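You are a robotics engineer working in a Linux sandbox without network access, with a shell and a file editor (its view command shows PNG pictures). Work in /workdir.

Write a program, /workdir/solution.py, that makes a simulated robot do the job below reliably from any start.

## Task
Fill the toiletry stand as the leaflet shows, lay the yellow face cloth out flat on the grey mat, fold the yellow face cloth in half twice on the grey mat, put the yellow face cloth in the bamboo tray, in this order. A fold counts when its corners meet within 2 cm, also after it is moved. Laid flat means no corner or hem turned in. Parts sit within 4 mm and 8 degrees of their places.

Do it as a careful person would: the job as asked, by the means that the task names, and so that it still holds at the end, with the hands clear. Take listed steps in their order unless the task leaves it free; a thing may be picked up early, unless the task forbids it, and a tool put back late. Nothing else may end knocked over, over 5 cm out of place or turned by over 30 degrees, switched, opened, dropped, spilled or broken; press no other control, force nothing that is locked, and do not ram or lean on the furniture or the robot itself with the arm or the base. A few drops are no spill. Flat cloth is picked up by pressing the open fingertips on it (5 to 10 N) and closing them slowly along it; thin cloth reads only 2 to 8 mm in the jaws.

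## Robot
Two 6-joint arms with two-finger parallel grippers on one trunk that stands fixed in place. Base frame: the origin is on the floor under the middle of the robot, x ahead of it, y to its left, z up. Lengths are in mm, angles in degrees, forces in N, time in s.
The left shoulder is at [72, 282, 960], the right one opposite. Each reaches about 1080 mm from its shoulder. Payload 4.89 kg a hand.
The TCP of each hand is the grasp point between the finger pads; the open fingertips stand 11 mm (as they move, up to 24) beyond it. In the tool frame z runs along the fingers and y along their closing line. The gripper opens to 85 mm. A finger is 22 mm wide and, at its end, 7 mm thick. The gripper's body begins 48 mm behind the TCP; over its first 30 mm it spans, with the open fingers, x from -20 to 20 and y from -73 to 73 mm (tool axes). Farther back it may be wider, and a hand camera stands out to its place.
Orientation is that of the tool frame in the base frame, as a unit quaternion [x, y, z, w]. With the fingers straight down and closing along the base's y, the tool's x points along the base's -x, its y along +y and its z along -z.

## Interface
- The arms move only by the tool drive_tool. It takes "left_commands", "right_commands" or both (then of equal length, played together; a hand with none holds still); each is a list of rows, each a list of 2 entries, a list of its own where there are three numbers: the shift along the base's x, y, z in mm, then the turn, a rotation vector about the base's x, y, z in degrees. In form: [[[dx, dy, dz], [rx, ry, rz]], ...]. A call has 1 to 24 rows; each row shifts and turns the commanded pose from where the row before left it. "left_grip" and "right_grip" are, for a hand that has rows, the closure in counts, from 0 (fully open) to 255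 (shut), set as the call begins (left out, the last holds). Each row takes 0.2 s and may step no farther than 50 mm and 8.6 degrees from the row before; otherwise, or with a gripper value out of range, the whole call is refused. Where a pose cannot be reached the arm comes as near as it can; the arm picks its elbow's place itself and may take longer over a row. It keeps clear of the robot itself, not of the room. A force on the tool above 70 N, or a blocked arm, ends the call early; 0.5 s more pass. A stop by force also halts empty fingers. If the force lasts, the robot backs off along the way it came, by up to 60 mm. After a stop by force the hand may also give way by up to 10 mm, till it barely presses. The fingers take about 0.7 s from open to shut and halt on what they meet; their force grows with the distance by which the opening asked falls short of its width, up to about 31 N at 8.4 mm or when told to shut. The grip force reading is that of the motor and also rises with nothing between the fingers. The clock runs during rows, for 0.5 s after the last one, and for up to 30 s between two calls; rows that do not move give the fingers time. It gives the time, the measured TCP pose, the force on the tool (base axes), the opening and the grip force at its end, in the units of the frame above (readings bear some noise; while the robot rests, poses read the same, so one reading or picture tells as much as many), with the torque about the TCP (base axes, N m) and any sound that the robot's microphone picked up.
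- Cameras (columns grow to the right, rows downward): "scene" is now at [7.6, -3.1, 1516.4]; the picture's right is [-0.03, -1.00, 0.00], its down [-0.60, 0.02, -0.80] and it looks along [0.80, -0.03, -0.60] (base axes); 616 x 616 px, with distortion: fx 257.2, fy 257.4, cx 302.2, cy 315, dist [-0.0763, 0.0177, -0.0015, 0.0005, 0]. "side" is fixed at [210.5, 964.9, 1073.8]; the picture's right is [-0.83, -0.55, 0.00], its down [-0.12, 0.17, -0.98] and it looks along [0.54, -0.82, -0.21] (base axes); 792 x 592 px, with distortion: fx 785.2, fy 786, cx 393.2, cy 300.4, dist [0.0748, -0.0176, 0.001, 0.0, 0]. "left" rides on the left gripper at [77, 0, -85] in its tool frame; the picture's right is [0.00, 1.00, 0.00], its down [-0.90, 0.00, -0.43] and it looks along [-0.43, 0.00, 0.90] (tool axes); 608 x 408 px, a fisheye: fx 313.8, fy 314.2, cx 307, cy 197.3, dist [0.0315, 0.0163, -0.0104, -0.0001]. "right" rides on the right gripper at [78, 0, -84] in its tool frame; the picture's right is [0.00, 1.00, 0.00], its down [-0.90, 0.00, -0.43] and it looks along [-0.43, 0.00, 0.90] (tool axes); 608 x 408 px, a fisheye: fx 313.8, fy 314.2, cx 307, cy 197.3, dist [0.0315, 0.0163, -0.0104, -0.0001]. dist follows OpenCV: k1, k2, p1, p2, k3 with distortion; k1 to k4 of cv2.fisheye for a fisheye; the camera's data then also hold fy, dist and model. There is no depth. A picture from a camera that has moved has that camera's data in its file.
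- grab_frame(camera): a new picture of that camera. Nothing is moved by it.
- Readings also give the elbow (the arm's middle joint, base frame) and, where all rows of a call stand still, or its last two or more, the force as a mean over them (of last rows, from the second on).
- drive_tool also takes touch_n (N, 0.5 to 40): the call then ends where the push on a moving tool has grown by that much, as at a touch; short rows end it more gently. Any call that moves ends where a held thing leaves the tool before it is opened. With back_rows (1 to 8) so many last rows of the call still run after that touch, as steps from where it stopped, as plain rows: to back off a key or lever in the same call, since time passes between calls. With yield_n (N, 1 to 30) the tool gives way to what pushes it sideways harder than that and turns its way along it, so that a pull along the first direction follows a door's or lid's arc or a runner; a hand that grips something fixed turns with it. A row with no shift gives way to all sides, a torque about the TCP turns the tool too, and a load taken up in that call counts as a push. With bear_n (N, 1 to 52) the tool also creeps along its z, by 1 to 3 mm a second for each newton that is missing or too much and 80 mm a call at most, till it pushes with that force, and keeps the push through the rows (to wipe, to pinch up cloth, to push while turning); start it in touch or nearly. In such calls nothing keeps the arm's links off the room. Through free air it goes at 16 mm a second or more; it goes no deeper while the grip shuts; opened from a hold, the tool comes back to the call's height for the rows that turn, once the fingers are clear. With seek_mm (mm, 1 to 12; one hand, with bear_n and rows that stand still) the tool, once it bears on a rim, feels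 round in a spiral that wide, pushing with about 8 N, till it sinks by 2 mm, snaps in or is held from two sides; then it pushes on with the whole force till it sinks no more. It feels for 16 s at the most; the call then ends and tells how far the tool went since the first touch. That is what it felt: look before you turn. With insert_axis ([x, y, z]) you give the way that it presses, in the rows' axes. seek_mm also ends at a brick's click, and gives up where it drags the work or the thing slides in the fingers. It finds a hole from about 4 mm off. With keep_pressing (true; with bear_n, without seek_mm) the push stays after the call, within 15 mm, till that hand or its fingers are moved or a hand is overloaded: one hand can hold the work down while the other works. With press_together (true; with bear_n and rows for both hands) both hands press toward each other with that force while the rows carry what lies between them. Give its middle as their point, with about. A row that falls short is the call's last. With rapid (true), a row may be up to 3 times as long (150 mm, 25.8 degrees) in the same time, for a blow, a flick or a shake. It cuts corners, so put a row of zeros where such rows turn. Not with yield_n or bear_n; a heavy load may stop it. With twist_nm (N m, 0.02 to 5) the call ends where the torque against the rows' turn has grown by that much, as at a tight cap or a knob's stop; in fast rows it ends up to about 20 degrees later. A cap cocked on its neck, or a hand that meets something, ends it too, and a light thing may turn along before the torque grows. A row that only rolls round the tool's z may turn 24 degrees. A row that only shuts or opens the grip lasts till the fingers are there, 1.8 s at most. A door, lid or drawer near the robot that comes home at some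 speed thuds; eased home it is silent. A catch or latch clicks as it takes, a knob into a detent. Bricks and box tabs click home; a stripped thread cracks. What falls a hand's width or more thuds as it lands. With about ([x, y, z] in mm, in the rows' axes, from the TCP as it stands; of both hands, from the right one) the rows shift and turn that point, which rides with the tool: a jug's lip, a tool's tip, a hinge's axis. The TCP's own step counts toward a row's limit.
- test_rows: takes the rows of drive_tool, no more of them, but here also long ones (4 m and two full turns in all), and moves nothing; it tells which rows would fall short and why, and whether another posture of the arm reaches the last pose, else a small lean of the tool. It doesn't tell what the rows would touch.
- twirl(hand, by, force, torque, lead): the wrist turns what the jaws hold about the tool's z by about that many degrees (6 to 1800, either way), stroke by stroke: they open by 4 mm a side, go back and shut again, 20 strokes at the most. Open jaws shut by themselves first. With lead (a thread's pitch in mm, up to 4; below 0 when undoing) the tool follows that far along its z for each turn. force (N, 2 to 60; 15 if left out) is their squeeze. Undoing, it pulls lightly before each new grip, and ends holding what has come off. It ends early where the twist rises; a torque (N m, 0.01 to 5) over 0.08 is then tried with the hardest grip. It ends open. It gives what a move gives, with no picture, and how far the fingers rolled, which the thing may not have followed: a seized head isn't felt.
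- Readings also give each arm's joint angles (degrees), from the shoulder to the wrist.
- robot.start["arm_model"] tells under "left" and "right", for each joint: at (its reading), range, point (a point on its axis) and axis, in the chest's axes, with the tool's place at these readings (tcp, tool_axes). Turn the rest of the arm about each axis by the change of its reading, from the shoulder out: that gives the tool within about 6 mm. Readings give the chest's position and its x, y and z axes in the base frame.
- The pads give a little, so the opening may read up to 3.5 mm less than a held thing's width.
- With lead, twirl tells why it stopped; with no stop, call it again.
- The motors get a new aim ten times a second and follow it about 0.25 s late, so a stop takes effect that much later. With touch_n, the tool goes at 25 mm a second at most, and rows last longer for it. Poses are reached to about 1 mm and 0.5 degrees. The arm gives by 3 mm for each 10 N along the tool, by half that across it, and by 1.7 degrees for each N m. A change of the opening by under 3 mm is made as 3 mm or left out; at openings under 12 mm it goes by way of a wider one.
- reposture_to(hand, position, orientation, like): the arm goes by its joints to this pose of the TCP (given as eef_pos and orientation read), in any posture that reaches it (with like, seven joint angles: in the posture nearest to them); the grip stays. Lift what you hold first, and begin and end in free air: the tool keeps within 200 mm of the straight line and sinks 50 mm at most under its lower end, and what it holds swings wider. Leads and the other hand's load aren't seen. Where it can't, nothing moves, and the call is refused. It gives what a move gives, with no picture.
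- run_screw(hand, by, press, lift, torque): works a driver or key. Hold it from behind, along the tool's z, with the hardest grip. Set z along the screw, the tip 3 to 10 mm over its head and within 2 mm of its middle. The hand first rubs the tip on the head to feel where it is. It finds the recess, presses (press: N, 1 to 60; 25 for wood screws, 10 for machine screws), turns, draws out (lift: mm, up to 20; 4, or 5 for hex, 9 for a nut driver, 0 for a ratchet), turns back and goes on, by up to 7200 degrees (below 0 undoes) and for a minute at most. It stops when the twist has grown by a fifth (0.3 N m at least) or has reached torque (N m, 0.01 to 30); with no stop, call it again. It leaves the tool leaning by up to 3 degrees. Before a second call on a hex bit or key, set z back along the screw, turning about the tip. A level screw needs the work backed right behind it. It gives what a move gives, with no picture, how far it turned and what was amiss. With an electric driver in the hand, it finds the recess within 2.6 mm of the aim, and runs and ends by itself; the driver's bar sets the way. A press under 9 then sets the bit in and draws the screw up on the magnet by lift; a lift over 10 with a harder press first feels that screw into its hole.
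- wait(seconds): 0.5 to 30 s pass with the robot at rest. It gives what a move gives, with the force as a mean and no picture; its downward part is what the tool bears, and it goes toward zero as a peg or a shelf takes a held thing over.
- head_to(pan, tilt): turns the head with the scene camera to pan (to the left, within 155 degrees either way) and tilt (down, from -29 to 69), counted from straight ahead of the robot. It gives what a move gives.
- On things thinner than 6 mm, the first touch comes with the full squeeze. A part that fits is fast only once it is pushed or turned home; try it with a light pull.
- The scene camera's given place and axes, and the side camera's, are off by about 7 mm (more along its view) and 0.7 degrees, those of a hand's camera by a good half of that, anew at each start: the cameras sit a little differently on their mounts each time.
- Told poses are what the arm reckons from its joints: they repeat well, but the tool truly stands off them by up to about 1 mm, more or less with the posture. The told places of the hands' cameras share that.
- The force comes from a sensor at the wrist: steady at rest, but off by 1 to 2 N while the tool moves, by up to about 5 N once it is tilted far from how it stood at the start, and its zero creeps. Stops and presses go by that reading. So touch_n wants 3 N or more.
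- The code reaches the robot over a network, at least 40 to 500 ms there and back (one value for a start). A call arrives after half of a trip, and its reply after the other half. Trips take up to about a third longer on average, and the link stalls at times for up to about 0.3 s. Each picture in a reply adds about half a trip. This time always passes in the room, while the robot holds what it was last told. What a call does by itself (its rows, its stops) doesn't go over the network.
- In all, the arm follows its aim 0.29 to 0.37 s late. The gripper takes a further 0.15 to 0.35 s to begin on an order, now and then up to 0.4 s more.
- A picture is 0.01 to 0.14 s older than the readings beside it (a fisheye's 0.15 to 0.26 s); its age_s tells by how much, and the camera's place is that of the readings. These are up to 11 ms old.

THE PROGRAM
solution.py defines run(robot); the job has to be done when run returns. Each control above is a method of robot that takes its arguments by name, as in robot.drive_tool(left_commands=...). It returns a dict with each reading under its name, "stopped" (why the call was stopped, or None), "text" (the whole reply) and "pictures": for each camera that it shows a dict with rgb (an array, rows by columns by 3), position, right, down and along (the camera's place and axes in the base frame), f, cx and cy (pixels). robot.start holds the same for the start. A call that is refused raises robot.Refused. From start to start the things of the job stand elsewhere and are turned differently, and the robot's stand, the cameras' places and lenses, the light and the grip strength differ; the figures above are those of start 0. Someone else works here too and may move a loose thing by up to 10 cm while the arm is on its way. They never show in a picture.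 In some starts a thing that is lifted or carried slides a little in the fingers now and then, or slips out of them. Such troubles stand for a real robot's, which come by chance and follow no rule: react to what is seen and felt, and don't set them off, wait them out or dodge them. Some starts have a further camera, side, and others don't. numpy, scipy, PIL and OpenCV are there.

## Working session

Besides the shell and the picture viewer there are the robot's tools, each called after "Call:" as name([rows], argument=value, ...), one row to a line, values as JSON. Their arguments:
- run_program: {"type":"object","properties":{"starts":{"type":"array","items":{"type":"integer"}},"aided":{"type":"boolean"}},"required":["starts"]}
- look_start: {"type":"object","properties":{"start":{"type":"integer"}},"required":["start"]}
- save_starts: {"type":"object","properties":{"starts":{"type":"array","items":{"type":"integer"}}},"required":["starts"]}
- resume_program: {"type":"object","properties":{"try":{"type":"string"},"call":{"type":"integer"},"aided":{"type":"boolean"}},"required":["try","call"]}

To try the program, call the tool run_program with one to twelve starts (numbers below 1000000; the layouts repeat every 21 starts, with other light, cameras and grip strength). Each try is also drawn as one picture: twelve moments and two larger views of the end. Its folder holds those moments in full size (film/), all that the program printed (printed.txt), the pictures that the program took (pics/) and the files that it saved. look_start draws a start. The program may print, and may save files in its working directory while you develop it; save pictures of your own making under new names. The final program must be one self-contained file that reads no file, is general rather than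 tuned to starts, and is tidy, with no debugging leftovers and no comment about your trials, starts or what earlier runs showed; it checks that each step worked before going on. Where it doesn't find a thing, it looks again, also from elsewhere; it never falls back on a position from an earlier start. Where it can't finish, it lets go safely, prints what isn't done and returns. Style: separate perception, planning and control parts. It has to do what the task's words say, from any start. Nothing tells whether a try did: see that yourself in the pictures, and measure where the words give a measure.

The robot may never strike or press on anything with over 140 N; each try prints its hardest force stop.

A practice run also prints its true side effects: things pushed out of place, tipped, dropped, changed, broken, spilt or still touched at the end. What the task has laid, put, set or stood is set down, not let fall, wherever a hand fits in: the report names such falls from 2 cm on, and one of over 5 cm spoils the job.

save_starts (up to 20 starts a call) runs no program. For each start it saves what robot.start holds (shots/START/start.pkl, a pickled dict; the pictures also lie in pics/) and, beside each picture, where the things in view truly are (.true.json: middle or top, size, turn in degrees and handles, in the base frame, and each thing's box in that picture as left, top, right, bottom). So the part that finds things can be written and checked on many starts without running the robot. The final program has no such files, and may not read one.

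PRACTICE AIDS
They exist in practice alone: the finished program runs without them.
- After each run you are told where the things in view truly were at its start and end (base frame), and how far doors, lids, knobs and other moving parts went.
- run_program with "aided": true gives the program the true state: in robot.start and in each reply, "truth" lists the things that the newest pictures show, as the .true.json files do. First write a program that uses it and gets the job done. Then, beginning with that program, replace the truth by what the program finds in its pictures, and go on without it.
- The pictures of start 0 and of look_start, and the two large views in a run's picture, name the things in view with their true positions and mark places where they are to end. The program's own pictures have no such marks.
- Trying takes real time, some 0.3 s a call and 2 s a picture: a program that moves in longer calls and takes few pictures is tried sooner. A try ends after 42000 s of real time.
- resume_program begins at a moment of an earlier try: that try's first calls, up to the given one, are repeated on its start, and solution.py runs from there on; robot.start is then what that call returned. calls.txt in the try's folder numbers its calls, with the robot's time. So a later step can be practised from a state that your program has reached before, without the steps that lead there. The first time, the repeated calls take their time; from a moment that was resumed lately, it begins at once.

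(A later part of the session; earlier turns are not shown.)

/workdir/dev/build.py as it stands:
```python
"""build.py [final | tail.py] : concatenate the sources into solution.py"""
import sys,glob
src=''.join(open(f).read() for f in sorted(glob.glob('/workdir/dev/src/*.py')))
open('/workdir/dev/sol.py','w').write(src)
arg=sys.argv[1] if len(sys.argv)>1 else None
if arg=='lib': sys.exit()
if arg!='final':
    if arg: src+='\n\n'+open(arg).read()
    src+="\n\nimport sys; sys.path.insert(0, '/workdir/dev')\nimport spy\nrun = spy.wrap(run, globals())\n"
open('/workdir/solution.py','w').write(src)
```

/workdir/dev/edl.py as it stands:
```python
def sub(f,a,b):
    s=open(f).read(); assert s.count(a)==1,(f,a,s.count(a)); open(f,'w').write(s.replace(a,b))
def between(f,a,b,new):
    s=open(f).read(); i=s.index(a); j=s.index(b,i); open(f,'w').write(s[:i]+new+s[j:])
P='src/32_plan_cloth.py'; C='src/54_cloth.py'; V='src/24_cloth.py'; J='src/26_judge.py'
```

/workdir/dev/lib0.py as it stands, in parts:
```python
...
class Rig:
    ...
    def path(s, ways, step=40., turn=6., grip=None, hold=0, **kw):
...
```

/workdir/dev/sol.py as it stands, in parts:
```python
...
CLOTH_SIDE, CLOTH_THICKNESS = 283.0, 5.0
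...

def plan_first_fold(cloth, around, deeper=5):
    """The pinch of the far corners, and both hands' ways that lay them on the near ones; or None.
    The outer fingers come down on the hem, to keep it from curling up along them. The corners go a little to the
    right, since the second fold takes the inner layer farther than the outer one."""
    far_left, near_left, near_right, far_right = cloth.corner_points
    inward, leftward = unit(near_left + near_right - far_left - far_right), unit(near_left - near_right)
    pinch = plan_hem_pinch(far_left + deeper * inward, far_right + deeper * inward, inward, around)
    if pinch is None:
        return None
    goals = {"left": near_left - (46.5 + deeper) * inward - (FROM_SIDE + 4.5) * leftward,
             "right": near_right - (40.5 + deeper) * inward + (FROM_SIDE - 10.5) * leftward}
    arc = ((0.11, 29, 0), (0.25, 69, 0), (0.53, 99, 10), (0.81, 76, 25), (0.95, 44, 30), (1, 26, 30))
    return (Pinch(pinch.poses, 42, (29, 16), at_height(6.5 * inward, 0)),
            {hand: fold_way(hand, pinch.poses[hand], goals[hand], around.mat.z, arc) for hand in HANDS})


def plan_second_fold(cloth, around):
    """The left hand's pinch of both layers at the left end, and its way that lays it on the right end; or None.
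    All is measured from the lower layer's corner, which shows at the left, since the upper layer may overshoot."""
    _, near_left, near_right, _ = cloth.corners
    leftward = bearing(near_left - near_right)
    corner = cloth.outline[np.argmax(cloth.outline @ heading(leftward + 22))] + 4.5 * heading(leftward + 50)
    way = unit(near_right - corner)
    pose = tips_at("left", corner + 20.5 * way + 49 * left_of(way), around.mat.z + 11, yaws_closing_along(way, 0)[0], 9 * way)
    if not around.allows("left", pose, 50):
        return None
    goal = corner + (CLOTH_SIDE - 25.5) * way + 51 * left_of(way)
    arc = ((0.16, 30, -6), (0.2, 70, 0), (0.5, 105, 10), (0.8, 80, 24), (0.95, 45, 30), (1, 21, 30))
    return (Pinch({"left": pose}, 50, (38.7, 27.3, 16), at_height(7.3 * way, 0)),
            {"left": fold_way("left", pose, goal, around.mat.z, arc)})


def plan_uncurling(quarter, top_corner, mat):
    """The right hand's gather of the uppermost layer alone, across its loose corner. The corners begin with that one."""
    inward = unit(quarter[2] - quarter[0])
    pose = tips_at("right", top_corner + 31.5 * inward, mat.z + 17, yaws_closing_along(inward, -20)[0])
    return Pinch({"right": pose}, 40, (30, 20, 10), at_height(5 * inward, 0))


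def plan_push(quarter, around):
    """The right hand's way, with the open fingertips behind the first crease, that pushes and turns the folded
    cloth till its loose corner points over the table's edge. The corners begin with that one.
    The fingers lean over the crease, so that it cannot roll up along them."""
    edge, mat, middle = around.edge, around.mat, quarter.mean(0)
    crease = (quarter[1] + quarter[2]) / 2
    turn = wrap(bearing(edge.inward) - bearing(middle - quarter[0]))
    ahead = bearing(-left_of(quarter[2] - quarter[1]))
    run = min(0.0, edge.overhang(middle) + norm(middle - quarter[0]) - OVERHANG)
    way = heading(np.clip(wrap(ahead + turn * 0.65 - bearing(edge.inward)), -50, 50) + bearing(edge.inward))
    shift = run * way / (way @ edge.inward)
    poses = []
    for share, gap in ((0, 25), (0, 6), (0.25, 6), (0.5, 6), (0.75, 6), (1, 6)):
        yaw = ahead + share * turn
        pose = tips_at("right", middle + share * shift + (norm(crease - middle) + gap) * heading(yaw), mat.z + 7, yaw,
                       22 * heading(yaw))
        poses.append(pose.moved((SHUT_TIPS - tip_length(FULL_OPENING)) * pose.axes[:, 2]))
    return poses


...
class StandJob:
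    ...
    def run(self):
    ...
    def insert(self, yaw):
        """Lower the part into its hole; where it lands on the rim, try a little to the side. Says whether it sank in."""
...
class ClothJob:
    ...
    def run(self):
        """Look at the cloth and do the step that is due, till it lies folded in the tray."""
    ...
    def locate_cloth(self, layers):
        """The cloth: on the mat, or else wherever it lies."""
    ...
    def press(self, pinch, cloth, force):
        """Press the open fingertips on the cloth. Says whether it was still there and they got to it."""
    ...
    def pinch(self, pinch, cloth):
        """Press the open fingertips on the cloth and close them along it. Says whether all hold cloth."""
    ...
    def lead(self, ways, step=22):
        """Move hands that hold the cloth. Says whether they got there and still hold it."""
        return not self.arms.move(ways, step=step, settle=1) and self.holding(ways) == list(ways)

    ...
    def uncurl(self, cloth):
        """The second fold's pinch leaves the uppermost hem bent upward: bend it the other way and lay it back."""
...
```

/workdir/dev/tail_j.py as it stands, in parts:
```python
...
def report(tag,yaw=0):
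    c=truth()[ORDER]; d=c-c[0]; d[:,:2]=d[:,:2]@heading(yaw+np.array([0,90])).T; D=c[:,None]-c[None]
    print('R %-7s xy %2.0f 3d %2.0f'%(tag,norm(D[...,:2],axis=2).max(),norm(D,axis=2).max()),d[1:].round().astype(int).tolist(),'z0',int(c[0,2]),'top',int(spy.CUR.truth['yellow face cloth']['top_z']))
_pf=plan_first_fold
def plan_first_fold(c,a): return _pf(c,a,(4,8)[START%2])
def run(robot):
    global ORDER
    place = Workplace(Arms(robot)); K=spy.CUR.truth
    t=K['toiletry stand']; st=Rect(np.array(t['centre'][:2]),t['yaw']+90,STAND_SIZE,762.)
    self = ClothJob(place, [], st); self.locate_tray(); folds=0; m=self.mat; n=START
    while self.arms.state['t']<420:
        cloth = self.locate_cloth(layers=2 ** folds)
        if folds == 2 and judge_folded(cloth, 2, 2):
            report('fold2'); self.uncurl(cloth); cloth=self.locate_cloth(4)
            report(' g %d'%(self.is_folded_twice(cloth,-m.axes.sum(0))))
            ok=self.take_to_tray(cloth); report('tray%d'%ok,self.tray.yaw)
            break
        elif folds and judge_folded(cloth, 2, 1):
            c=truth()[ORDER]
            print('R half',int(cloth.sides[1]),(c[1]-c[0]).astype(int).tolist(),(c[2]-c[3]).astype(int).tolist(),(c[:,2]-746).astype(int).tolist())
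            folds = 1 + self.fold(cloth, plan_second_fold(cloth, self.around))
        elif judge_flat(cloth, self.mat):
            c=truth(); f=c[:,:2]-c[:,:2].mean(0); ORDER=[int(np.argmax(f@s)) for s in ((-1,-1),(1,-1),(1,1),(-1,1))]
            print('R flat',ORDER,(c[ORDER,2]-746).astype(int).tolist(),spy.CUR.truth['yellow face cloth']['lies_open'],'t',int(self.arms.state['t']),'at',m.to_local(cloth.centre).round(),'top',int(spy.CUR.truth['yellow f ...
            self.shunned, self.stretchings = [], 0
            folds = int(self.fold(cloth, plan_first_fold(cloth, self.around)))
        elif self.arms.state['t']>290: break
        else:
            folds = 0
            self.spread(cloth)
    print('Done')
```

```bash
cd /workdir/dev; cat src/54_cloth.py src/24_cloth.py src/60_run.py
```

```text
class ClothJob:
    """Spreads the cloth on the mat, folds it twice and lays it in the tray."""

    MOST_STEPS = 170
    WIDEST_GAP = 20.0                # between a fold's corners
    SHORTFALL = (10.0, 16.5)         # the most by which the first fold's upper layer may end short: ahead, sideways
    MARGIN = 3.0                     # kept to these limits for the camera's error; it shrinks as the steps run out
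    PRESS, LIGHT_PRESS = 7.0, 3.0
    EMPTY, FOUR_LAYERS = 1.5, 7.0    # the least that the jaws read with one layer and with four

    def __init__(self, place, bodies, stand):
        self.place, self.arms, self.mat = place, place.arms, place.mat
        self.bodies, self.stand, self.tray = bodies, stand, None
        self.safe_height = place.table_z + 170
        self.spent = 0.0                          # the share of the steps that is used up
        self.shunned, self.stretchings = [], 0    # places not to pinch again at once; stretchings in a row

    @property
    def around(self):
        return Surroundings(self.mat, self.place.edge, self.bodies, [self.stand] + walls_of(self.tray))

    @property
    def margin(self):
        return np.interp(self.spent, [0.15, 0.6], [self.MARGIN, 0])

    def run(self):
        """Look at the cloth and do the step that is due, till it lies folded in the tray."""
        self.locate_tray()
        folds = 0
        for step in range(self.MOST_STEPS):
            self.spent = step / self.MOST_STEPS
            cloth = self.locate_cloth(layers=2 ** folds)
            if folds == 2 and self.is_folded_twice(cloth, -self.mat.axes.sum(0)):
                if self.take_to_tray(cloth):
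                    return
                folds = 0
            elif folds and self.is_folded_once(cloth):
                folds = 1 + self.fold(cloth, plan_second_fold(cloth, self.around))
            elif judge_flat(cloth, self.mat):
                self.shunned, self.stretchings = [], 0
                folds = int(self.fold(cloth, plan_first_fold(cloth, self.around)))
            else:
                folds = 0
                self.spread(cloth)
        raise Trouble("the cloth does not stay flat or folded")

    # Looking

    def aside(self, hand):
        return self.place.above_mat(-200, 430 * SIDE[hand], 300)

    def stand_aside(self, hands):
        for hand in hands:
            if norm(self.arms.pose(hand).pos - self.aside(hand).pos) > 20:
                self.arms.travel({hand: self.aside(hand)}, self.safe_height)

    def view_from(self, hand, pose):
        """A picture from a pose, with the other hand out of the way."""
        self.arms.travel({hand: pose, OTHER[hand]: self.aside(OTHER[hand])}, self.safe_height, FULL_OPENING)
        return self.arms.look(hand)

    def locate_tray(self):
        for lookout in ((-60, -330, 360), (-120, -300, 300), (-40, -420, 360), (0, -240, 360), (-120, -450, 300)):
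            view = self.view_from("right", self.place.above_mat(*lookout))
            self.tray = find_tray(view, self.place.region(0, -350, (700, 700)))
            if self.tray:
                return
        raise Trouble("the tray is not to be seen")

    def over_mat(self):
        return self.place.above_mat(-110, 10, 375, 0, (6, 0))

    def locate_cloth(self, layers):
        """The cloth: on the mat, or else wherever it lies."""
        z = self.mat.z + CLOTH_THICKNESS * (layers - 0.4)
        cloth = find_cloth(self.view_from("left", self.over_mat()), z)
        if cloth and cloth.is_whole and self.mat.outside_by(cloth.centre) < 0:
            return cloth
        for lookout in ((40, -330, 330), (-170, -330, 360), (40, -100, 360), (-40, -520, 360), (-170, 100, 360)):
            cloth = cloth or find_cloth(self.view_from("right", self.place.above_mat(*lookout)), z)
        if cloth is None:
            raise Trouble("the cloth is not to be seen")
        for _ in range(3):
            hand = "left" if cloth.centre[1] > 0 else "right"
            cloth = find_cloth(self.view_from(hand, Pose(at_height(cloth.centre - [70, 0], z + 330))), z) or cloth
            if cloth.is_whole:
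                break
        return cloth

    def ends_at(self, hand, cloth, direction):
        """Where the layers end at the corner that lies farthest in a direction, seen from close above."""
        corner, after, _, before = cloth.corners_from(direction)
        inward = unit(unit(after - corner) + unit(before - corner))
        return find_layer_ends(self.view_from(hand, plan_close_look(corner, inward, cloth.z)), corner, inward, cloth.z)

    def is_folded_once(self, cloth):
        """An upper layer that falls short is refused early, since the second fold would hide its corners.
        The near side's length tells of a lower corner that the upper layer overshoots and hides."""
        def meets(hand):
            outward = self.mat.axes * [[-1], [SIDE[hand]]]
            ends = self.ends_at(hand, cloth, outward.sum(0))
            return (judge_meeting(ends, self.WIDEST_GAP)
                    and ((ends - ends[0]) @ outward.T + self.margin < self.SHORTFALL).all())

        return judge_folded(cloth, 2, 1) and cloth.sides[1] < CLOTH_SIDE + 18 and all(map(meets, HANDS))

    def is_folded_twice(self, cloth, toward_loose_corner):
        return (judge_folded(cloth, 2, 2)
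                and judge_meeting(self.ends_at("right", cloth, toward_loose_corner), self.WIDEST_GAP - self.margin))

    def lies_in_tray(self, toward_loose_corner):
        self.locate_tray()
        view = self.view_from("right", Pose(at_height(self.tray.centre - [50, 0], self.tray.z + 185)))
        cloth = find_cloth(view, self.tray.z - 5)
        return (cloth is not None and self.tray.outside_by(cloth.outline).max() < 0
                and self.is_folded_twice(cloth, toward_loose_corner))

    # Handling

    def holding(self, hands):
        return [hand for hand in hands if self.EMPTY < self.arms.opening(hand) < 30]

    def press(self, pinch, cloth, force):
        """Press the open fingertips on the cloth. Says whether it was still there and they got to it."""
        hands = list(pinch.poses)
        self.stand_aside([hand for hand in HANDS if hand not in hands + self.holding(HANDS)])
        above = {hand: pose.up(45) for hand, pose in pinch.poses.items()}
        if self.arms.travel(above, self.safe_height, pinch.opening) or not judge_unmoved(self.arms.look(hands[0]), cloth):
            return False
        down = {hand: [pose] for hand, pose in pinch.poses.items()}
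        if self.arms.move(down, step=5, touch_n=force) == "fell short":
            return False
        for _ in range(4):
            self.arms.bear(hands, force)
            if all(self.arms.force(hand)[2] > 0.6 * force for hand in hands):
                break
        return True

    def rub(self, hands, openings, advance, force):
        """Slide the pressing fingertips through a row of openings, while the hands advance with each."""
        for opening in openings:
            self.arms.move({hand: [self.arms.pose(hand).moved(advance)] for hand in hands},
                           dict.fromkeys(hands, opening), settle=1, bear_n=force)

    def pinch(self, pinch, cloth):
        """Press the open fingertips on the cloth and close them along it. Says whether all hold cloth."""
        hands = list(pinch.poses)
        if not self.press(pinch, cloth, self.PRESS):
            return False
        self.rub(hands, pinch.gathering, pinch.advance, self.PRESS)
        self.arms.set_opening(hands, 0)
        self.arms.move({hand: [self.arms.pose(hand).up(14)] for hand in hands}, step=7, settle=1)
        return self.holding(hands) == hands

    def lead(self, ways, step=22):
        """Move hands that hold the cloth. Says whether they got there and still hold it."""
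        return not self.arms.move(ways, step=step, settle=1) and self.holding(ways) == list(ways)

    def release(self, hands):
        """Open the fingers and draw them out of the cloth, backward along their length and up."""
        self.arms.set_opening(hands, max(map(self.arms.opening, self.holding(hands)), default=20) + 20)
        ways = {}
        for hand in hands:
            pose = self.arms.pose(hand)
            back = at_height(-pose.axes[:2, 2], 0)
            ways[hand] = [pose.moved(30 * back).up(25), pose.moved(60 * back).up(120)]
        self.arms.move(ways, step=20)

    def give_up_hold(self):
        """Let go of the cloth; if it hangs from a hand or is held beside the mat, first lay it on the mat."""
        hands = self.holding(HANDS)
        places = [tips_of(self.arms.pose(hand)) for hand in hands]
        if any(place[2] > self.mat.z + 70 or self.mat.outside_by(place) > 0 for place in places):
            hand = hands[-1]
            self.release([OTHER[hand]])
            self.stand_aside([OTHER[hand]])
            pose = self.arms.pose(hand)
            way = [self.place.above_mat(x, SIDE[hand] * y, height, pose.yaw)
                   for x, y, height in ((50, -40, 400), (-100, 100, 55))]
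            self.arms.go(hand, pose.at(at_height(pose.pos, self.mat.z + 400)), *way, step=25)
            self.release([hand])
        else:
            self.release(HANDS)

    # The steps

    def spread(self, cloth):
        """Lift the cloth and lay it on the mat flatter than it was: by two corners if they show, else by a tip."""
        pinch = plan_corner_pair(cloth, self.around, self.shunned) if self.stretchings < 3 else None
        tip, tip_pinch = plan_first_tip(cloth, self.around, self.shunned) or (None, None)
        self.stretchings = self.stretchings + 1 if pinch else 0
        if pinch:
            done = self.pinch(pinch, cloth) and self.stretch(by_corners=True)
        elif tip:
            pinch = tip_pinch
            done = self.pinch(pinch, cloth) and self.unfurl(tip)
        else:
            pinch = plan_middle_pinch(cloth, self.around)
            if pinch is None:
                raise Trouble("the cloth lies where the hands cannot pinch it")
            done = self.pinch(pinch, cloth) and self.lead({hand: [pose.up(100)] for hand, pose in pinch.poses.items()})
        if done:
            self.shunned = [tips_of(self.arms.pose(hand))[:2] for hand in self.holding(HANDS)]
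        else:
            self.shunned = self.shunned[-4:] + [tips_of(pose)[:2] for pose in pinch.poses.values()]
        self.give_up_hold()

    def stretch(self, by_corners):
        """Let the cloth hang between both hands and lay it on the mat."""
        def poses():
            return {hand: self.arms.pose(hand) for hand in HANDS}

        if not self.lead(plan_stretching(poses(), self.mat, by_corners)[0], 30):
            return False
        slack = CLOTH_SIDE - 2 * FROM_SIDE + 6 - norm(tips_of(poses()["left"]) - tips_of(poses()["right"]))
        if slack > 0:
            apart = {hand: [pose.moved([0, SIDE[hand] * slack / 2, 0])] for hand, pose in poses().items()}
            self.arms.move(apart, step=1.5, touch_n=3)
        return self.lead(plan_stretching(poses(), self.mat, by_corners)[1], 25)

    def unfurl(self, tip):
        """Draw the cloth out across the mat by one tip; then take it by a second one too, and stretch it."""
        hanging, laying = plan_unfurling(self.arms.pose("right"), tip, self.mat, self.tray)
        if not (self.lead({"right": hanging}, 35) and self.lead({"right": laying}, 25)):
            return False
        self.arms.travel({"left": self.over_mat()}, self.safe_height, FULL_OPENING)
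        cloth = find_cloth(self.arms.look("left"), self.mat.z + 3)
        pinch = cloth and plan_second_tip(cloth, self.arms.pose("right").pos[:2], self.around)
        return pinch is None or self.pinch(pinch, cloth) and self.stretch(by_corners=False)

    def fold(self, cloth, plan):
        """Carry a fold out. Says whether the hands took the cloth all the way."""
        if plan is None:
            self.spread(cloth)
            return False
        pinch, ways = plan
        if not (self.pinch(pinch, cloth) and self.lead(ways, 20)):
            self.give_up_hold()
            return False
        self.release(list(ways))
        return True

    def uncurl(self, cloth):
        """The second fold's pinch leaves the uppermost hem bent upward: bend it the other way and lay it back."""
        toward_loose_corner = -self.mat.axes.sum(0)
        ends = self.ends_at("right", cloth, toward_loose_corner)
        if not judge_meeting(ends, self.WIDEST_GAP):
            return
        pinch = plan_uncurling(cloth.corners_from(toward_loose_corner), ends[0], self.mat)
        if self.press(pinch, cloth, self.LIGHT_PRESS):
            self.rub(["right"], pinch.gathering, pinch.advance, self.LIGHT_PRESS)
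            self.rub(["right"], [*pinch.gathering[-2::-1], pinch.opening], -1.3 * pinch.advance, self.LIGHT_PRESS)
        self.arms.go("right", self.arms.pose("right").up(50), step=10)

    def push(self, way):
        """Set the open fingertips down behind the folded cloth and push it over the mat."""
        self.stand_aside(["left"])
        self.arms.travel({"right": way[0].up(42)}, self.safe_height, FULL_OPENING)
        if not self.arms.go("right", way[0].up(1), step=4, touch_n=4):
            self.arms.go("right", *way, step=7, settle=1)
        pose = self.arms.pose("right")
        pose = pose.moved(at_height(12 * heading(pose.yaw), 3))
        self.arms.go("right", pose, pose.up(60), step=20)

    def grip_at_edge(self, grip):
        """Take the overhanging corner from above and below; the lower finger comes from beneath it, as it may droop.
        Says whether the jaws hold all four layers."""
        before, beneath = (grip.moved(at_height(run * unit(grip.lean), -10)) for run in (-70, 9))
        self.arms.travel({"right": before}, self.safe_height, FULL_OPENING)
        if not self.arms.go("right", beneath, step=5, touch_n=6, settle=1):
            self.arms.set_opening(["right"], 58)
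            self.arms.go("right", grip, step=5, settle=1)
            self.arms.set_opening(["right"], 0)
            if self.FOUR_LAYERS < self.arms.opening("right") < 30:
                return True
            self.arms.set_opening(["right"], FULL_OPENING)
        self.arms.go("right", before, step=10)
        return False

    def pick_folded(self, cloth):
        """Push the corner where all layers end over the table's edge, and take it there. Gives the grip, or None."""
        quarter = cloth.corners_from(-self.mat.axes.sum(0))
        for _ in range(5):
            way = plan_push(quarter, self.around)
            if plan_edge_grip(quarter, self.around) is None:
                self.push(way)
            self.locate_tray()
            view = self.view_from("right", Pose(way[-1].pos + at_height(-70 * heading(way[-1].yaw), 217)))
            cloth = find_cloth(view, self.mat.z + 10)
            if not (cloth and judge_folded(cloth, 2, 2)):
                return None
            quarter = cloth.corners_from(-heading(way[-1].yaw + 45))
            grip = plan_edge_grip(quarter, self.around)
            if grip and self.grip_at_edge(grip):
                return grip
        return None

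    def take_to_tray(self, cloth):
        """Lay the folded cloth in the tray. Says whether it lies in there, still folded."""
        grip = self.pick_folded(cloth)
        if grip is None:
            return False
        lifting, laying = plan_carry(grip, self.tray, self.mat)
        if not (self.lead(lifting, 20) and self.lead(laying, 16)):
            self.give_up_hold()
            return False
        self.arms.set_opening(["right"], 36)
        pose = self.arms.pose("right")
        back = pose.moved(-50 * pose.axes[:, 2])
        self.arms.go("right", back, back.up(80), step=12)
        if self.lies_in_tray(-pose.lean):
            return True
        if self.spent > 0.8:  # too late to begin anew
            raise Trouble("the cloth is laid in the tray, but is not seen to lie well folded there")
        return False


# ------------------------------------------------------------------------------------------------------
# The cloth
# ------------------------------------------------------------------------------------------------------

@dataclass(frozen=True)
class Tip:
    """A pointed place of the cloth's outline: the point, where its two edges would meet, and their directions."""
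    index: int
    pos: np.ndarray
    apex: np.ndarray
    edges: np.ndarray

    @property
    def angle(self):
        return (bearing(self.edges[0]) - bearing(self.edges[1])) % 360

    @property
    def inward(self):
        return unit(self.edges.sum(0))

    @property
    def flaw(self):
        """How unlike a true corner of the cloth it is: under 1 for most of those, over 2 for most folds."""
        return abs(self.angle - 90) / 25 + norm(self.apex - self.pos) / 6


class Cloth:
    """The cloth's outline from above, counter-clockwise with a point every millimetre, and which of
    its points are true edges rather than the border of the picture or of the hand."""

    def __init__(self, outline, seen, z):
        self.outline, self.seen, self.z = outline, seen, z
        self.centre = outline.mean(0)

    @property
    def is_whole(self):
        return bool(self.seen.mean() > 0.98)

    def depth_at(self, point):
        """How far a point lies inside the outline."""
        return cv2.pointPolygonTest(self.outline.astype(np.float32), tuple(map(float, point)), True)

    def stretch(self, first, last):
        """The outline from one index on to another."""
        return self.outline[np.arange(first, first + (last - first) % len(self.outline) + 1) % len(self.outline)]

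    def bends(self, legs, bluntest):
        """The indices where the outline turns outward most sharply, measured over legs of a length."""
        before, after = (np.roll(self.outline, shift, 0) - self.outline for shift in (legs, -legs))
        angles = np.degrees(np.arctan2(cross(after, before), (before * after).sum(1))) % 360
        peaks = (angles < bluntest) & (angles == minimum_filter1d(angles, round(1.4 * legs), mode="wrap"))
        return np.flatnonzero(peaks & minimum_filter1d(self.seen, 2 * legs - 3, mode="wrap"))

    @cached_property
    def tips(self):
        tips = []
        for i in self.bends(22, 150):
            lines = [line_through(self.stretch(i - 39, i - 8)), line_through(self.stretch(i + 8, i + 39))]
            edges = np.array([direction * np.sign(direction @ (middle - self.outline[i])) for middle, direction in lines])
            if 20 < (bearing(edges[0]) - bearing(edges[1])) % 360 < 150:
                apex, near = crossing(*lines), self.stretch(i - 15, i + 15)
                tips.append(Tip(int(i), near[norm(near - apex, axis=1).argmin()], apex, edges))
        return tips

    def bow(self, tip, other):
        """How far the outline strays from the straight line between two tips, on its straighter way round."""
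        return min(float(np.abs(cross(self.stretch(a.index, b.index) - a.pos, unit(b.pos - a.pos))).max())
                   for a, b in ((tip, other), (other, tip)))

    @cached_property
    def corners(self):
        """The four-sided figure that fits the outline: far left, near left, near right, far right."""
        rect = enclosing_rect(self.outline, 0.0)
        corners = []
        for signs in ((1, 1), (-1, 1), (-1, -1), (1, -1)):
            local = rect.to_local(self.outline) / rect.size * signs
            halves = [(local[:, axis] > 0) & (np.abs(local[:, 1 - axis] - 0.22) < 0.17) for axis in (0, 1)]
            if min(half.sum() for half in halves) < 10:
                return rect.corners
            corners.append(crossing(*(line_through(self.outline[half]) for half in halves)))
        return np.array(corners)

    @property
    def corner_points(self):
        """The outline's own corners, in the figure's order: truer than the figure's where the sides bow."""
        diagonals = unit(self.corners - self.centre)
        return self.outline[(self.outline @ diagonals.T).argmax(0)] + CLOTH_THICKNESS / 2 * diagonals

    def corners_from(self, direction):
        """The figure's corners, counter-clockwise from the one that lies farthest in a direction."""
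        return np.roll(self.corners, -np.argmax(self.corners @ direction), 0)

    @property
    def sides(self):
        """The lengths of the figure's sides: left, near, right, far."""
        return norm(self.corners - np.roll(self.corners, -1, 0), axis=1)

    @property
    def size(self):
        """The figure's depth (from near to far) and width."""
        return self.sides.reshape(2, 2).mean(0)

    @property
    def bluntness(self):
        """How far the outline stays from the figure's corners, at the worst."""
        return float(norm(self.corners[:, None] - self.outline, axis=2).min(1).max())

    @property
    def waviness(self):
        """How far the outline strays from the figure's sides, at the worst."""
        return float(np.abs(beyond_hull(self.corners, self.outline)).max())


def find_cloth(view, z):
    """The cloth, taken to lie at a height, or None."""
    plan = Plan(view, view.to_plane(view.centre, z), 480, z)
    clear = plan.of(view.clear) > 0.99
    outlines = plan.outlines(opened(clear & (plan.of(view.unbleached) > CLOTH_YELLOWNESS), 1))
    if not outlines or area_of(outlines[0]) < (CLOTH_SIDE / 4) ** 2:
        return None
    ring = gaussian_filter1d(outlines[0], 1.0, axis=0, mode="wrap")
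    ring = np.vstack([ring, ring[:1]])
    run = np.concatenate([[0], np.cumsum(norm(np.diff(ring, axis=0), axis=1))])
    outline = np.stack([np.interp(np.arange(run[-1]), run, ring[:, axis]) for axis in (0, 1)], -1)
    inland = cv2.erode(clear.astype(np.float32), disc(4), borderValue=0)
    return Cloth(outline, pick(inland, outline - plan.corner) > 0.5, z)


def withdraw(arms):
    """Set down whatever a hand still holds, then take both hands up and back, clear of everything."""
    for hand in HANDS:
        pose = arms.pose(hand)
        if arms.is_gripping(hand):
            arms.go(hand, pose.at(at_height(pose.pos, USUAL_TABLE_HEIGHT + 20)), step=5, touch_n=4)
            arms.set_opening([hand], min(FULL_OPENING, arms.opening(hand) + 25))
            arms.go(hand, arms.pose(hand).up(120), step=25)
    arms.travel({hand: parking_pose(hand) for hand in HANDS}, USUAL_TABLE_HEIGHT + 200, FULL_OPENING)


def run(robot):
    arms = Arms(robot)
    to_do = ["fill the toiletry stand", "lay the cloth flat, fold it twice and put it in the tray"]
    try:
        place = Workplace(arms)
        stand_job = StandJob(place)
        stand_job.run()
        to_do.pop(0)
        ClothJob(place, stand_job.others(None), stand_job.stand).run()
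        print("Done: the stand is filled, and the folded cloth lies in the tray.")
    except (Trouble, robot.Refused) as reason:
        print(f"Stopped: {reason}. Not done: {'; '.join(to_do)}.")
    try:
        withdraw(arms)
    except robot.Refused as reason:
        print(f"The hands are not withdrawn: {reason}")
```

```bash
cd /workdir/dev; cp -r src src_bak12; cat > /tmp/e1.py <<'EOF'
import sys; sys.path.insert(0,'/workdir/dev')
from edl import *
old=open('src_bak10/32_plan_cloth.py').read()
i=old.index('def plan_first_fold'); j=old.index('def plan_second_fold')
between(P,'def plan_first_fold','def plan_second_fold',old[i:j].replace('57.5','59.5'))
between(P,'def plan_uncurling','def plan_push','')
sub(P,'(CLOTH_SIDE - 25.5) * way + 51 *','(CLOTH_SIDE - 23) * way + 52.5 *')
between(C,'    def uncurl','    def push','')
oc=open('src_bak10/54_cloth.py').read()
i=oc.index('    def pinch('); j=oc.index('    def lead(')
between(C,'    def press(','    def lead(',oc[i:j])
sub(C,'PRESS, LIGHT_PRESS = 7.0, 3.0','PRESS = 7.0')
T='tail_j.py'
between(T,'_pf=plan_first_fold','def run(robot)','')
sub(T,"report('fold2'); self.uncurl(cloth); cloth=self.locate_cloth(4)\n            ","")
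EOF
python3 /tmp/e1.py; python3 build.py tail_j.py; python3 -m pyflakes sol.py; diff -r src src_bak10 | grep -c '^[<>]'; grep "^R " /workdir/runs/117_*/log.txt | cut -c19- | head -80
```

```text
71
start136/log.txt:R flat [2, 3, 0, 1] [9, 7, 9, 10] 1.0 t 190 at [ 2. -3.] top 756
start136/log.txt:R half 288 [0, 0, 6] [-4, -7, 4] [1, 7, 5, 1]
start136/log.txt:R fold2   xy  9 3d 17 [[0, 0, 5], [-1, -6, 12], [-1, 3, 17]] z0 748 top 781
start136/log.txt:R  g4 1   xy 13 3d 19 [[2, 3, 5], [-2, -5, 12], [3, 7, 17]] z0 747 top 779
start136/log.txt:R  push   xy 12 3d 23 [[-1, 1, 7], [-5, -8, 12], [-2, 4, 23]] z0 730 top 780
start136/log.txt:R tray1   xy 14 3d 21 [[4, -3, 6], [-2, -4, 14], [1, 9, 19]] z0 749 top 780
start137/log.txt:R flat [2, 3, 0, 1] [3, 5, 5, 2] 1.0 t 187 at [ 10. -10.] top 751
start137/log.txt:R half 295 [-1, -7, 5] [-9, -8, 5] [0, 5, 7, 2]
start137/log.txt:R fold2   xy 13 3d 25 [[-1, -8, 6], [1, -12, 11], [10, -8, 22]] z0 746 top 782
start137/log.txt:R  g12 1  xy 14 3d 21 [[-2, -9, 5], [1, -14, 9], [11, -7, 16]] z0 746 top 779
start137/log.txt:R  push   xy 14 3d 22 [[-2, -8, 3], [0, -14, 9], [6, -5, 20]] z0 733 top 779
start137/log.txt:R tray1   xy 12 3d 18 [[-1, -11, 5], [1, -12, 11], [5, -2, 17]] z0 749 top 778
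start138/log.txt:R flat [2, 3, 0, 1] [7, 0, 0, 10] 1.0 t 310 at [1. 2.] top 756
start138/log.txt:R half 297 [4, -11, 10] [-7, -12, 7] [5, 15, 11, 4]
start138/log.txt:R fold2   xy 11 3d 20 [[1, -11, 9], [-4, -3, 12], [1, -1, 20]] z0 746 top 781
start138/log.txt:R  g4 1   xy  7 3d 18 [[2, -7, 7], [-3, -3, 10], [0, -2, 18]] z0 746 top 777
start138/log.txt:R  push   xy  9 3d 22 [[1, -9, 5], [-5, -5, 9], [-2, -5, 21]] z0 728 top 780
start138/log.txt:R tray0   xy 17 3d 20 [[5, -13, 8], [-2, -1, 12], [3, 4, 19]] z0 749 top 778
start139/log.txt:R flat [3, 0, 1, 2] [9, 0, 3, 5] 1.0 t 190 at [ -3. -10.] top 756
start139/log.txt:R half 296 [5, -11, 11] [-6, -9, 14] [2, 13, 14, 0]
start139/log.txt:R fold2   xy 14 3d 22 [[3, -11, 6], [2, -14, 14], [7, -5, 20]] z0 746 top 776
start139/log.txt:R  g12 1  xy 11 3d 21 [[4, -9, 6], [1, -11, 13], [7, -6, 19]] z0 746 top 776
start139/log.txt:R  push   xy 16 3d 23 [[5, -11, 7], [3, -15, 13], [4, -7, 22]] z0 728 top 779
start139/log.txt:R tray1   xy 15 3d 19 [[2, -15, 6], [0, -15, 12], [2, -5, 18]] z0 749 top 773
start140/log.txt:R flat [2, 3, 0, 1] [3, 5, 8, 4] 1.0 t 180 at [-10.  11.] top 754
start140/log.txt:R half 287 [10, -1, 5] [3, -7, 6] [0, 5, 6, 0]
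start140/log.txt:R fold2   xy 13 3d 18 [[10, -1, 6], [5, -10, 14], [-1, 1, 18]] z0 746 top 787
start140/log.txt:R  g4 1   xy 12 3d 17 [[12, 3, 6], [8, -4, 14], [1, 2, 15]] z0 746 top 784
start140/log.txt:R  push   xy 15 3d 19 [[9, 2, 9], [5, -6, 15], [-6, 4, 18]] z0 735 top 788
start140/log.txt:R tray0   xy 21 3d 23 [[11, 0, 6], [5, -8, 13], [-7, 10, 16]] z0 749 top 786
start141/log.txt:R flat [1, 2, 3, 0] [9, 0, 13, 5] 1.0 t 299 at [-0. -1.] top 759
start141/log.txt:R half 300 [4, -14, 8] [-16, -24, -3] [8, 16, 1, 4]
start141/log.txt:R fold2   xy 17 3d 22 [[1, -13, 5], [-4, -1, 12], [12, -6, 17]] z0 747 top 779
start141/log.txt:R  g12 1  xy 16 3d 21 [[0, -13, 5], [-4, -3, 13], [12, -7, 16]] z0 747 top 776
start141/log.txt:R  push   xy 15 3d 21 [[3, -13, 2], [-5, -5, 12], [10, -5, 18]] z0 733 top 776
start141/log.txt:R tray1   xy 20 3d 23 [[2, -20, 3], [-4, -7, 14], [6, -11, 19]] z0 749 top 781
start142/log.txt:R flat [2, 3, 0, 1] [3, 2, 0, 11] 1.0 t 185 at [3. 1.] top 757
start142/log.txt:R half 296 [2, -10, 10] [-12, -12, 9] [2, 12, 14, 5]
start142/log.txt:R fold2   xy 15 3d 23 [[0, -11, 5], [2, -11, 11], [12, -9, 18]] z0 746 top 782
start142/log.txt:R  g4 1   xy 15 3d 22 [[2, -10, 4], [2, -11, 10], [14, -4, 17]] z0 746 top 776
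start142/log.txt:R  push   xy 12 3d 22 [[0, -10, 3], [1, -12, 9], [8, -4, 20]] z0 732 top 778
start142/log.txt:R tray1   xy 11 3d 19 [[1, -10, 4], [2, -11, 10], [8, -3, 17]] z0 749 top 779
start143/log.txt:R flat [2, 3, 0, 1] [3, 5, 0, 6] 1.0 t 178 at [4. 3.] top 756
start143/log.txt:R half 292 [5, -6, 15] [-10, -10, 12] [1, 16, 12, 0]
start143/log.txt:R fold2   xy  9 3d 22 [[2, -7, 8], [-3, -8, 13], [-1, 1, 22]] z0 746 top 781
start143/log.txt:R  g12 1  xy  9 3d 17 [[3, -4, 5], [-3, -6, 10], [2, 2, 17]] z0 746 top 779
start143/log.txt:R  push   xy  9 3d 20 [[1, -4, 6], [-3, -8, 9], [-1, 0, 20]] z0 728 top 782
start143/log.txt:R tray1   xy 14 3d 19 [[0, -5, 6], [-9, -5, 9], [-7, 7, 16]] z0 749 top 782
start144/log.txt:R flat [2, 3, 0, 1] [1, 7, 6, 9] 1.0 t 202 at [3. 2.] top 756
start144/log.txt:R half 288 [24, -4, 4] [-1, -8, 6] [1, 5, 12, 6]
start144/log.txt:R fold2   xy 25 3d 25 [[24, -5, 5], [13, -5, 12], [7, 2, 15]] z0 746 top 785
start144/log.txt:R  g4 1   xy 24 3d 24 [[23, -5, 3], [12, -4, 6], [10, 6, 12]] z0 747 top 783
start144/log.txt:R  push   xy 21 3d 22 [[21, -4, 7], [8, -4, 7], [4, 6, 13]] z0 737 top 783
start144/log.txt:R tray1   xy 24 3d 25 [[21, -6, 2], [7, -4, 4], [1, 7, 6]] z0 758 top 787
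start145/log.txt:R flat [2, 3, 0, 1] [2, 7, 0, 0] 1.0 t 208 at [-5.  3.] top 753
start145/log.txt:R half 289 [-2, 1, 10] [-3, -6, 9] [0, 10, 9, 0]
start145/log.txt:R fold2   xy 15 3d 21 [[-1, -3, 6], [1, -9, 11], [-3, 5, 20]] z0 746 top 785
start145/log.txt:R  g12 1  xy 14 3d 19 [[-2, -1, 6], [1, -8, 10], [-4, 5, 18]] z0 746 top 782
start145/log.txt:R  push   xy 14 3d 23 [[-4, -4, 7], [-2, -11, 11], [-8, 2, 22]] z0 727 top 780
start145/log.txt:R tray0   xy 18 3d 21 [[-3, -5, 7], [-2, -7, 13], [-7, 11, 17]] z0 749 top 783
start146/log.txt:R flat [2, 3, 0, 1] [2, 6, 3, 7] 1.0 t 187 at [3. 2.] top 754
start146/log.txt:R half 287 [2, 0, 6] [-2, -6, 6] [0, 6, 9, 3]
start146/log.txt:R fold2   xy 11 3d 19 [[2, 0, 6], [0, -5, 11], [-3, 6, 18]] z0 746 top 781
start146/log.txt:R  g4 1   xy 10 3d 20 [[4, 2, 6], [1, -4, 11], [0, 6, 19]] z0 746 top 779
start146/log.txt:R  push   xy 10 3d 26 [[1, -1, 7], [-2, -6, 12], [-5, 3, 25]] z0 729 top 784
start146/log.txt:R tray0   xy 15 3d 22 [[-1, -2, 6], [-4, -4, 11], [-6, 10, 18]] z0 749 top 784
start147/log.txt:R flat [2, 3, 0, 1] [1, 5, 6, 6] 1.0 t 190 at [2. 1.] top 753
start147/log.txt:R half 286 [-3, 3, 5] [-8, -6, 7] [0, 5, 8, 1]
start147/log.txt:R fold2   xy 13 3d 17 [[-3, 1, 6], [-3, -10, 12], [1, 2, 17]] z0 746 top 783
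start147/log.txt:R  g12 1  xy 13 3d 18 [[-2, 4, 5], [-5, -8, 11], [-1, 4, 18]] z0 746 top 780
start147/log.txt:R  push   xy 12 3d 24 [[-4, 2, 6], [-6, -9, 9], [-5, 2, 23]] z0 729 top 781
start147/log.txt:R tray1   xy 15 3d 23 [[-5, 0, 6], [-9, -4, 11], [-8, 11, 19]] z0 749 top 787
python3.13: No module named pyflakes
```

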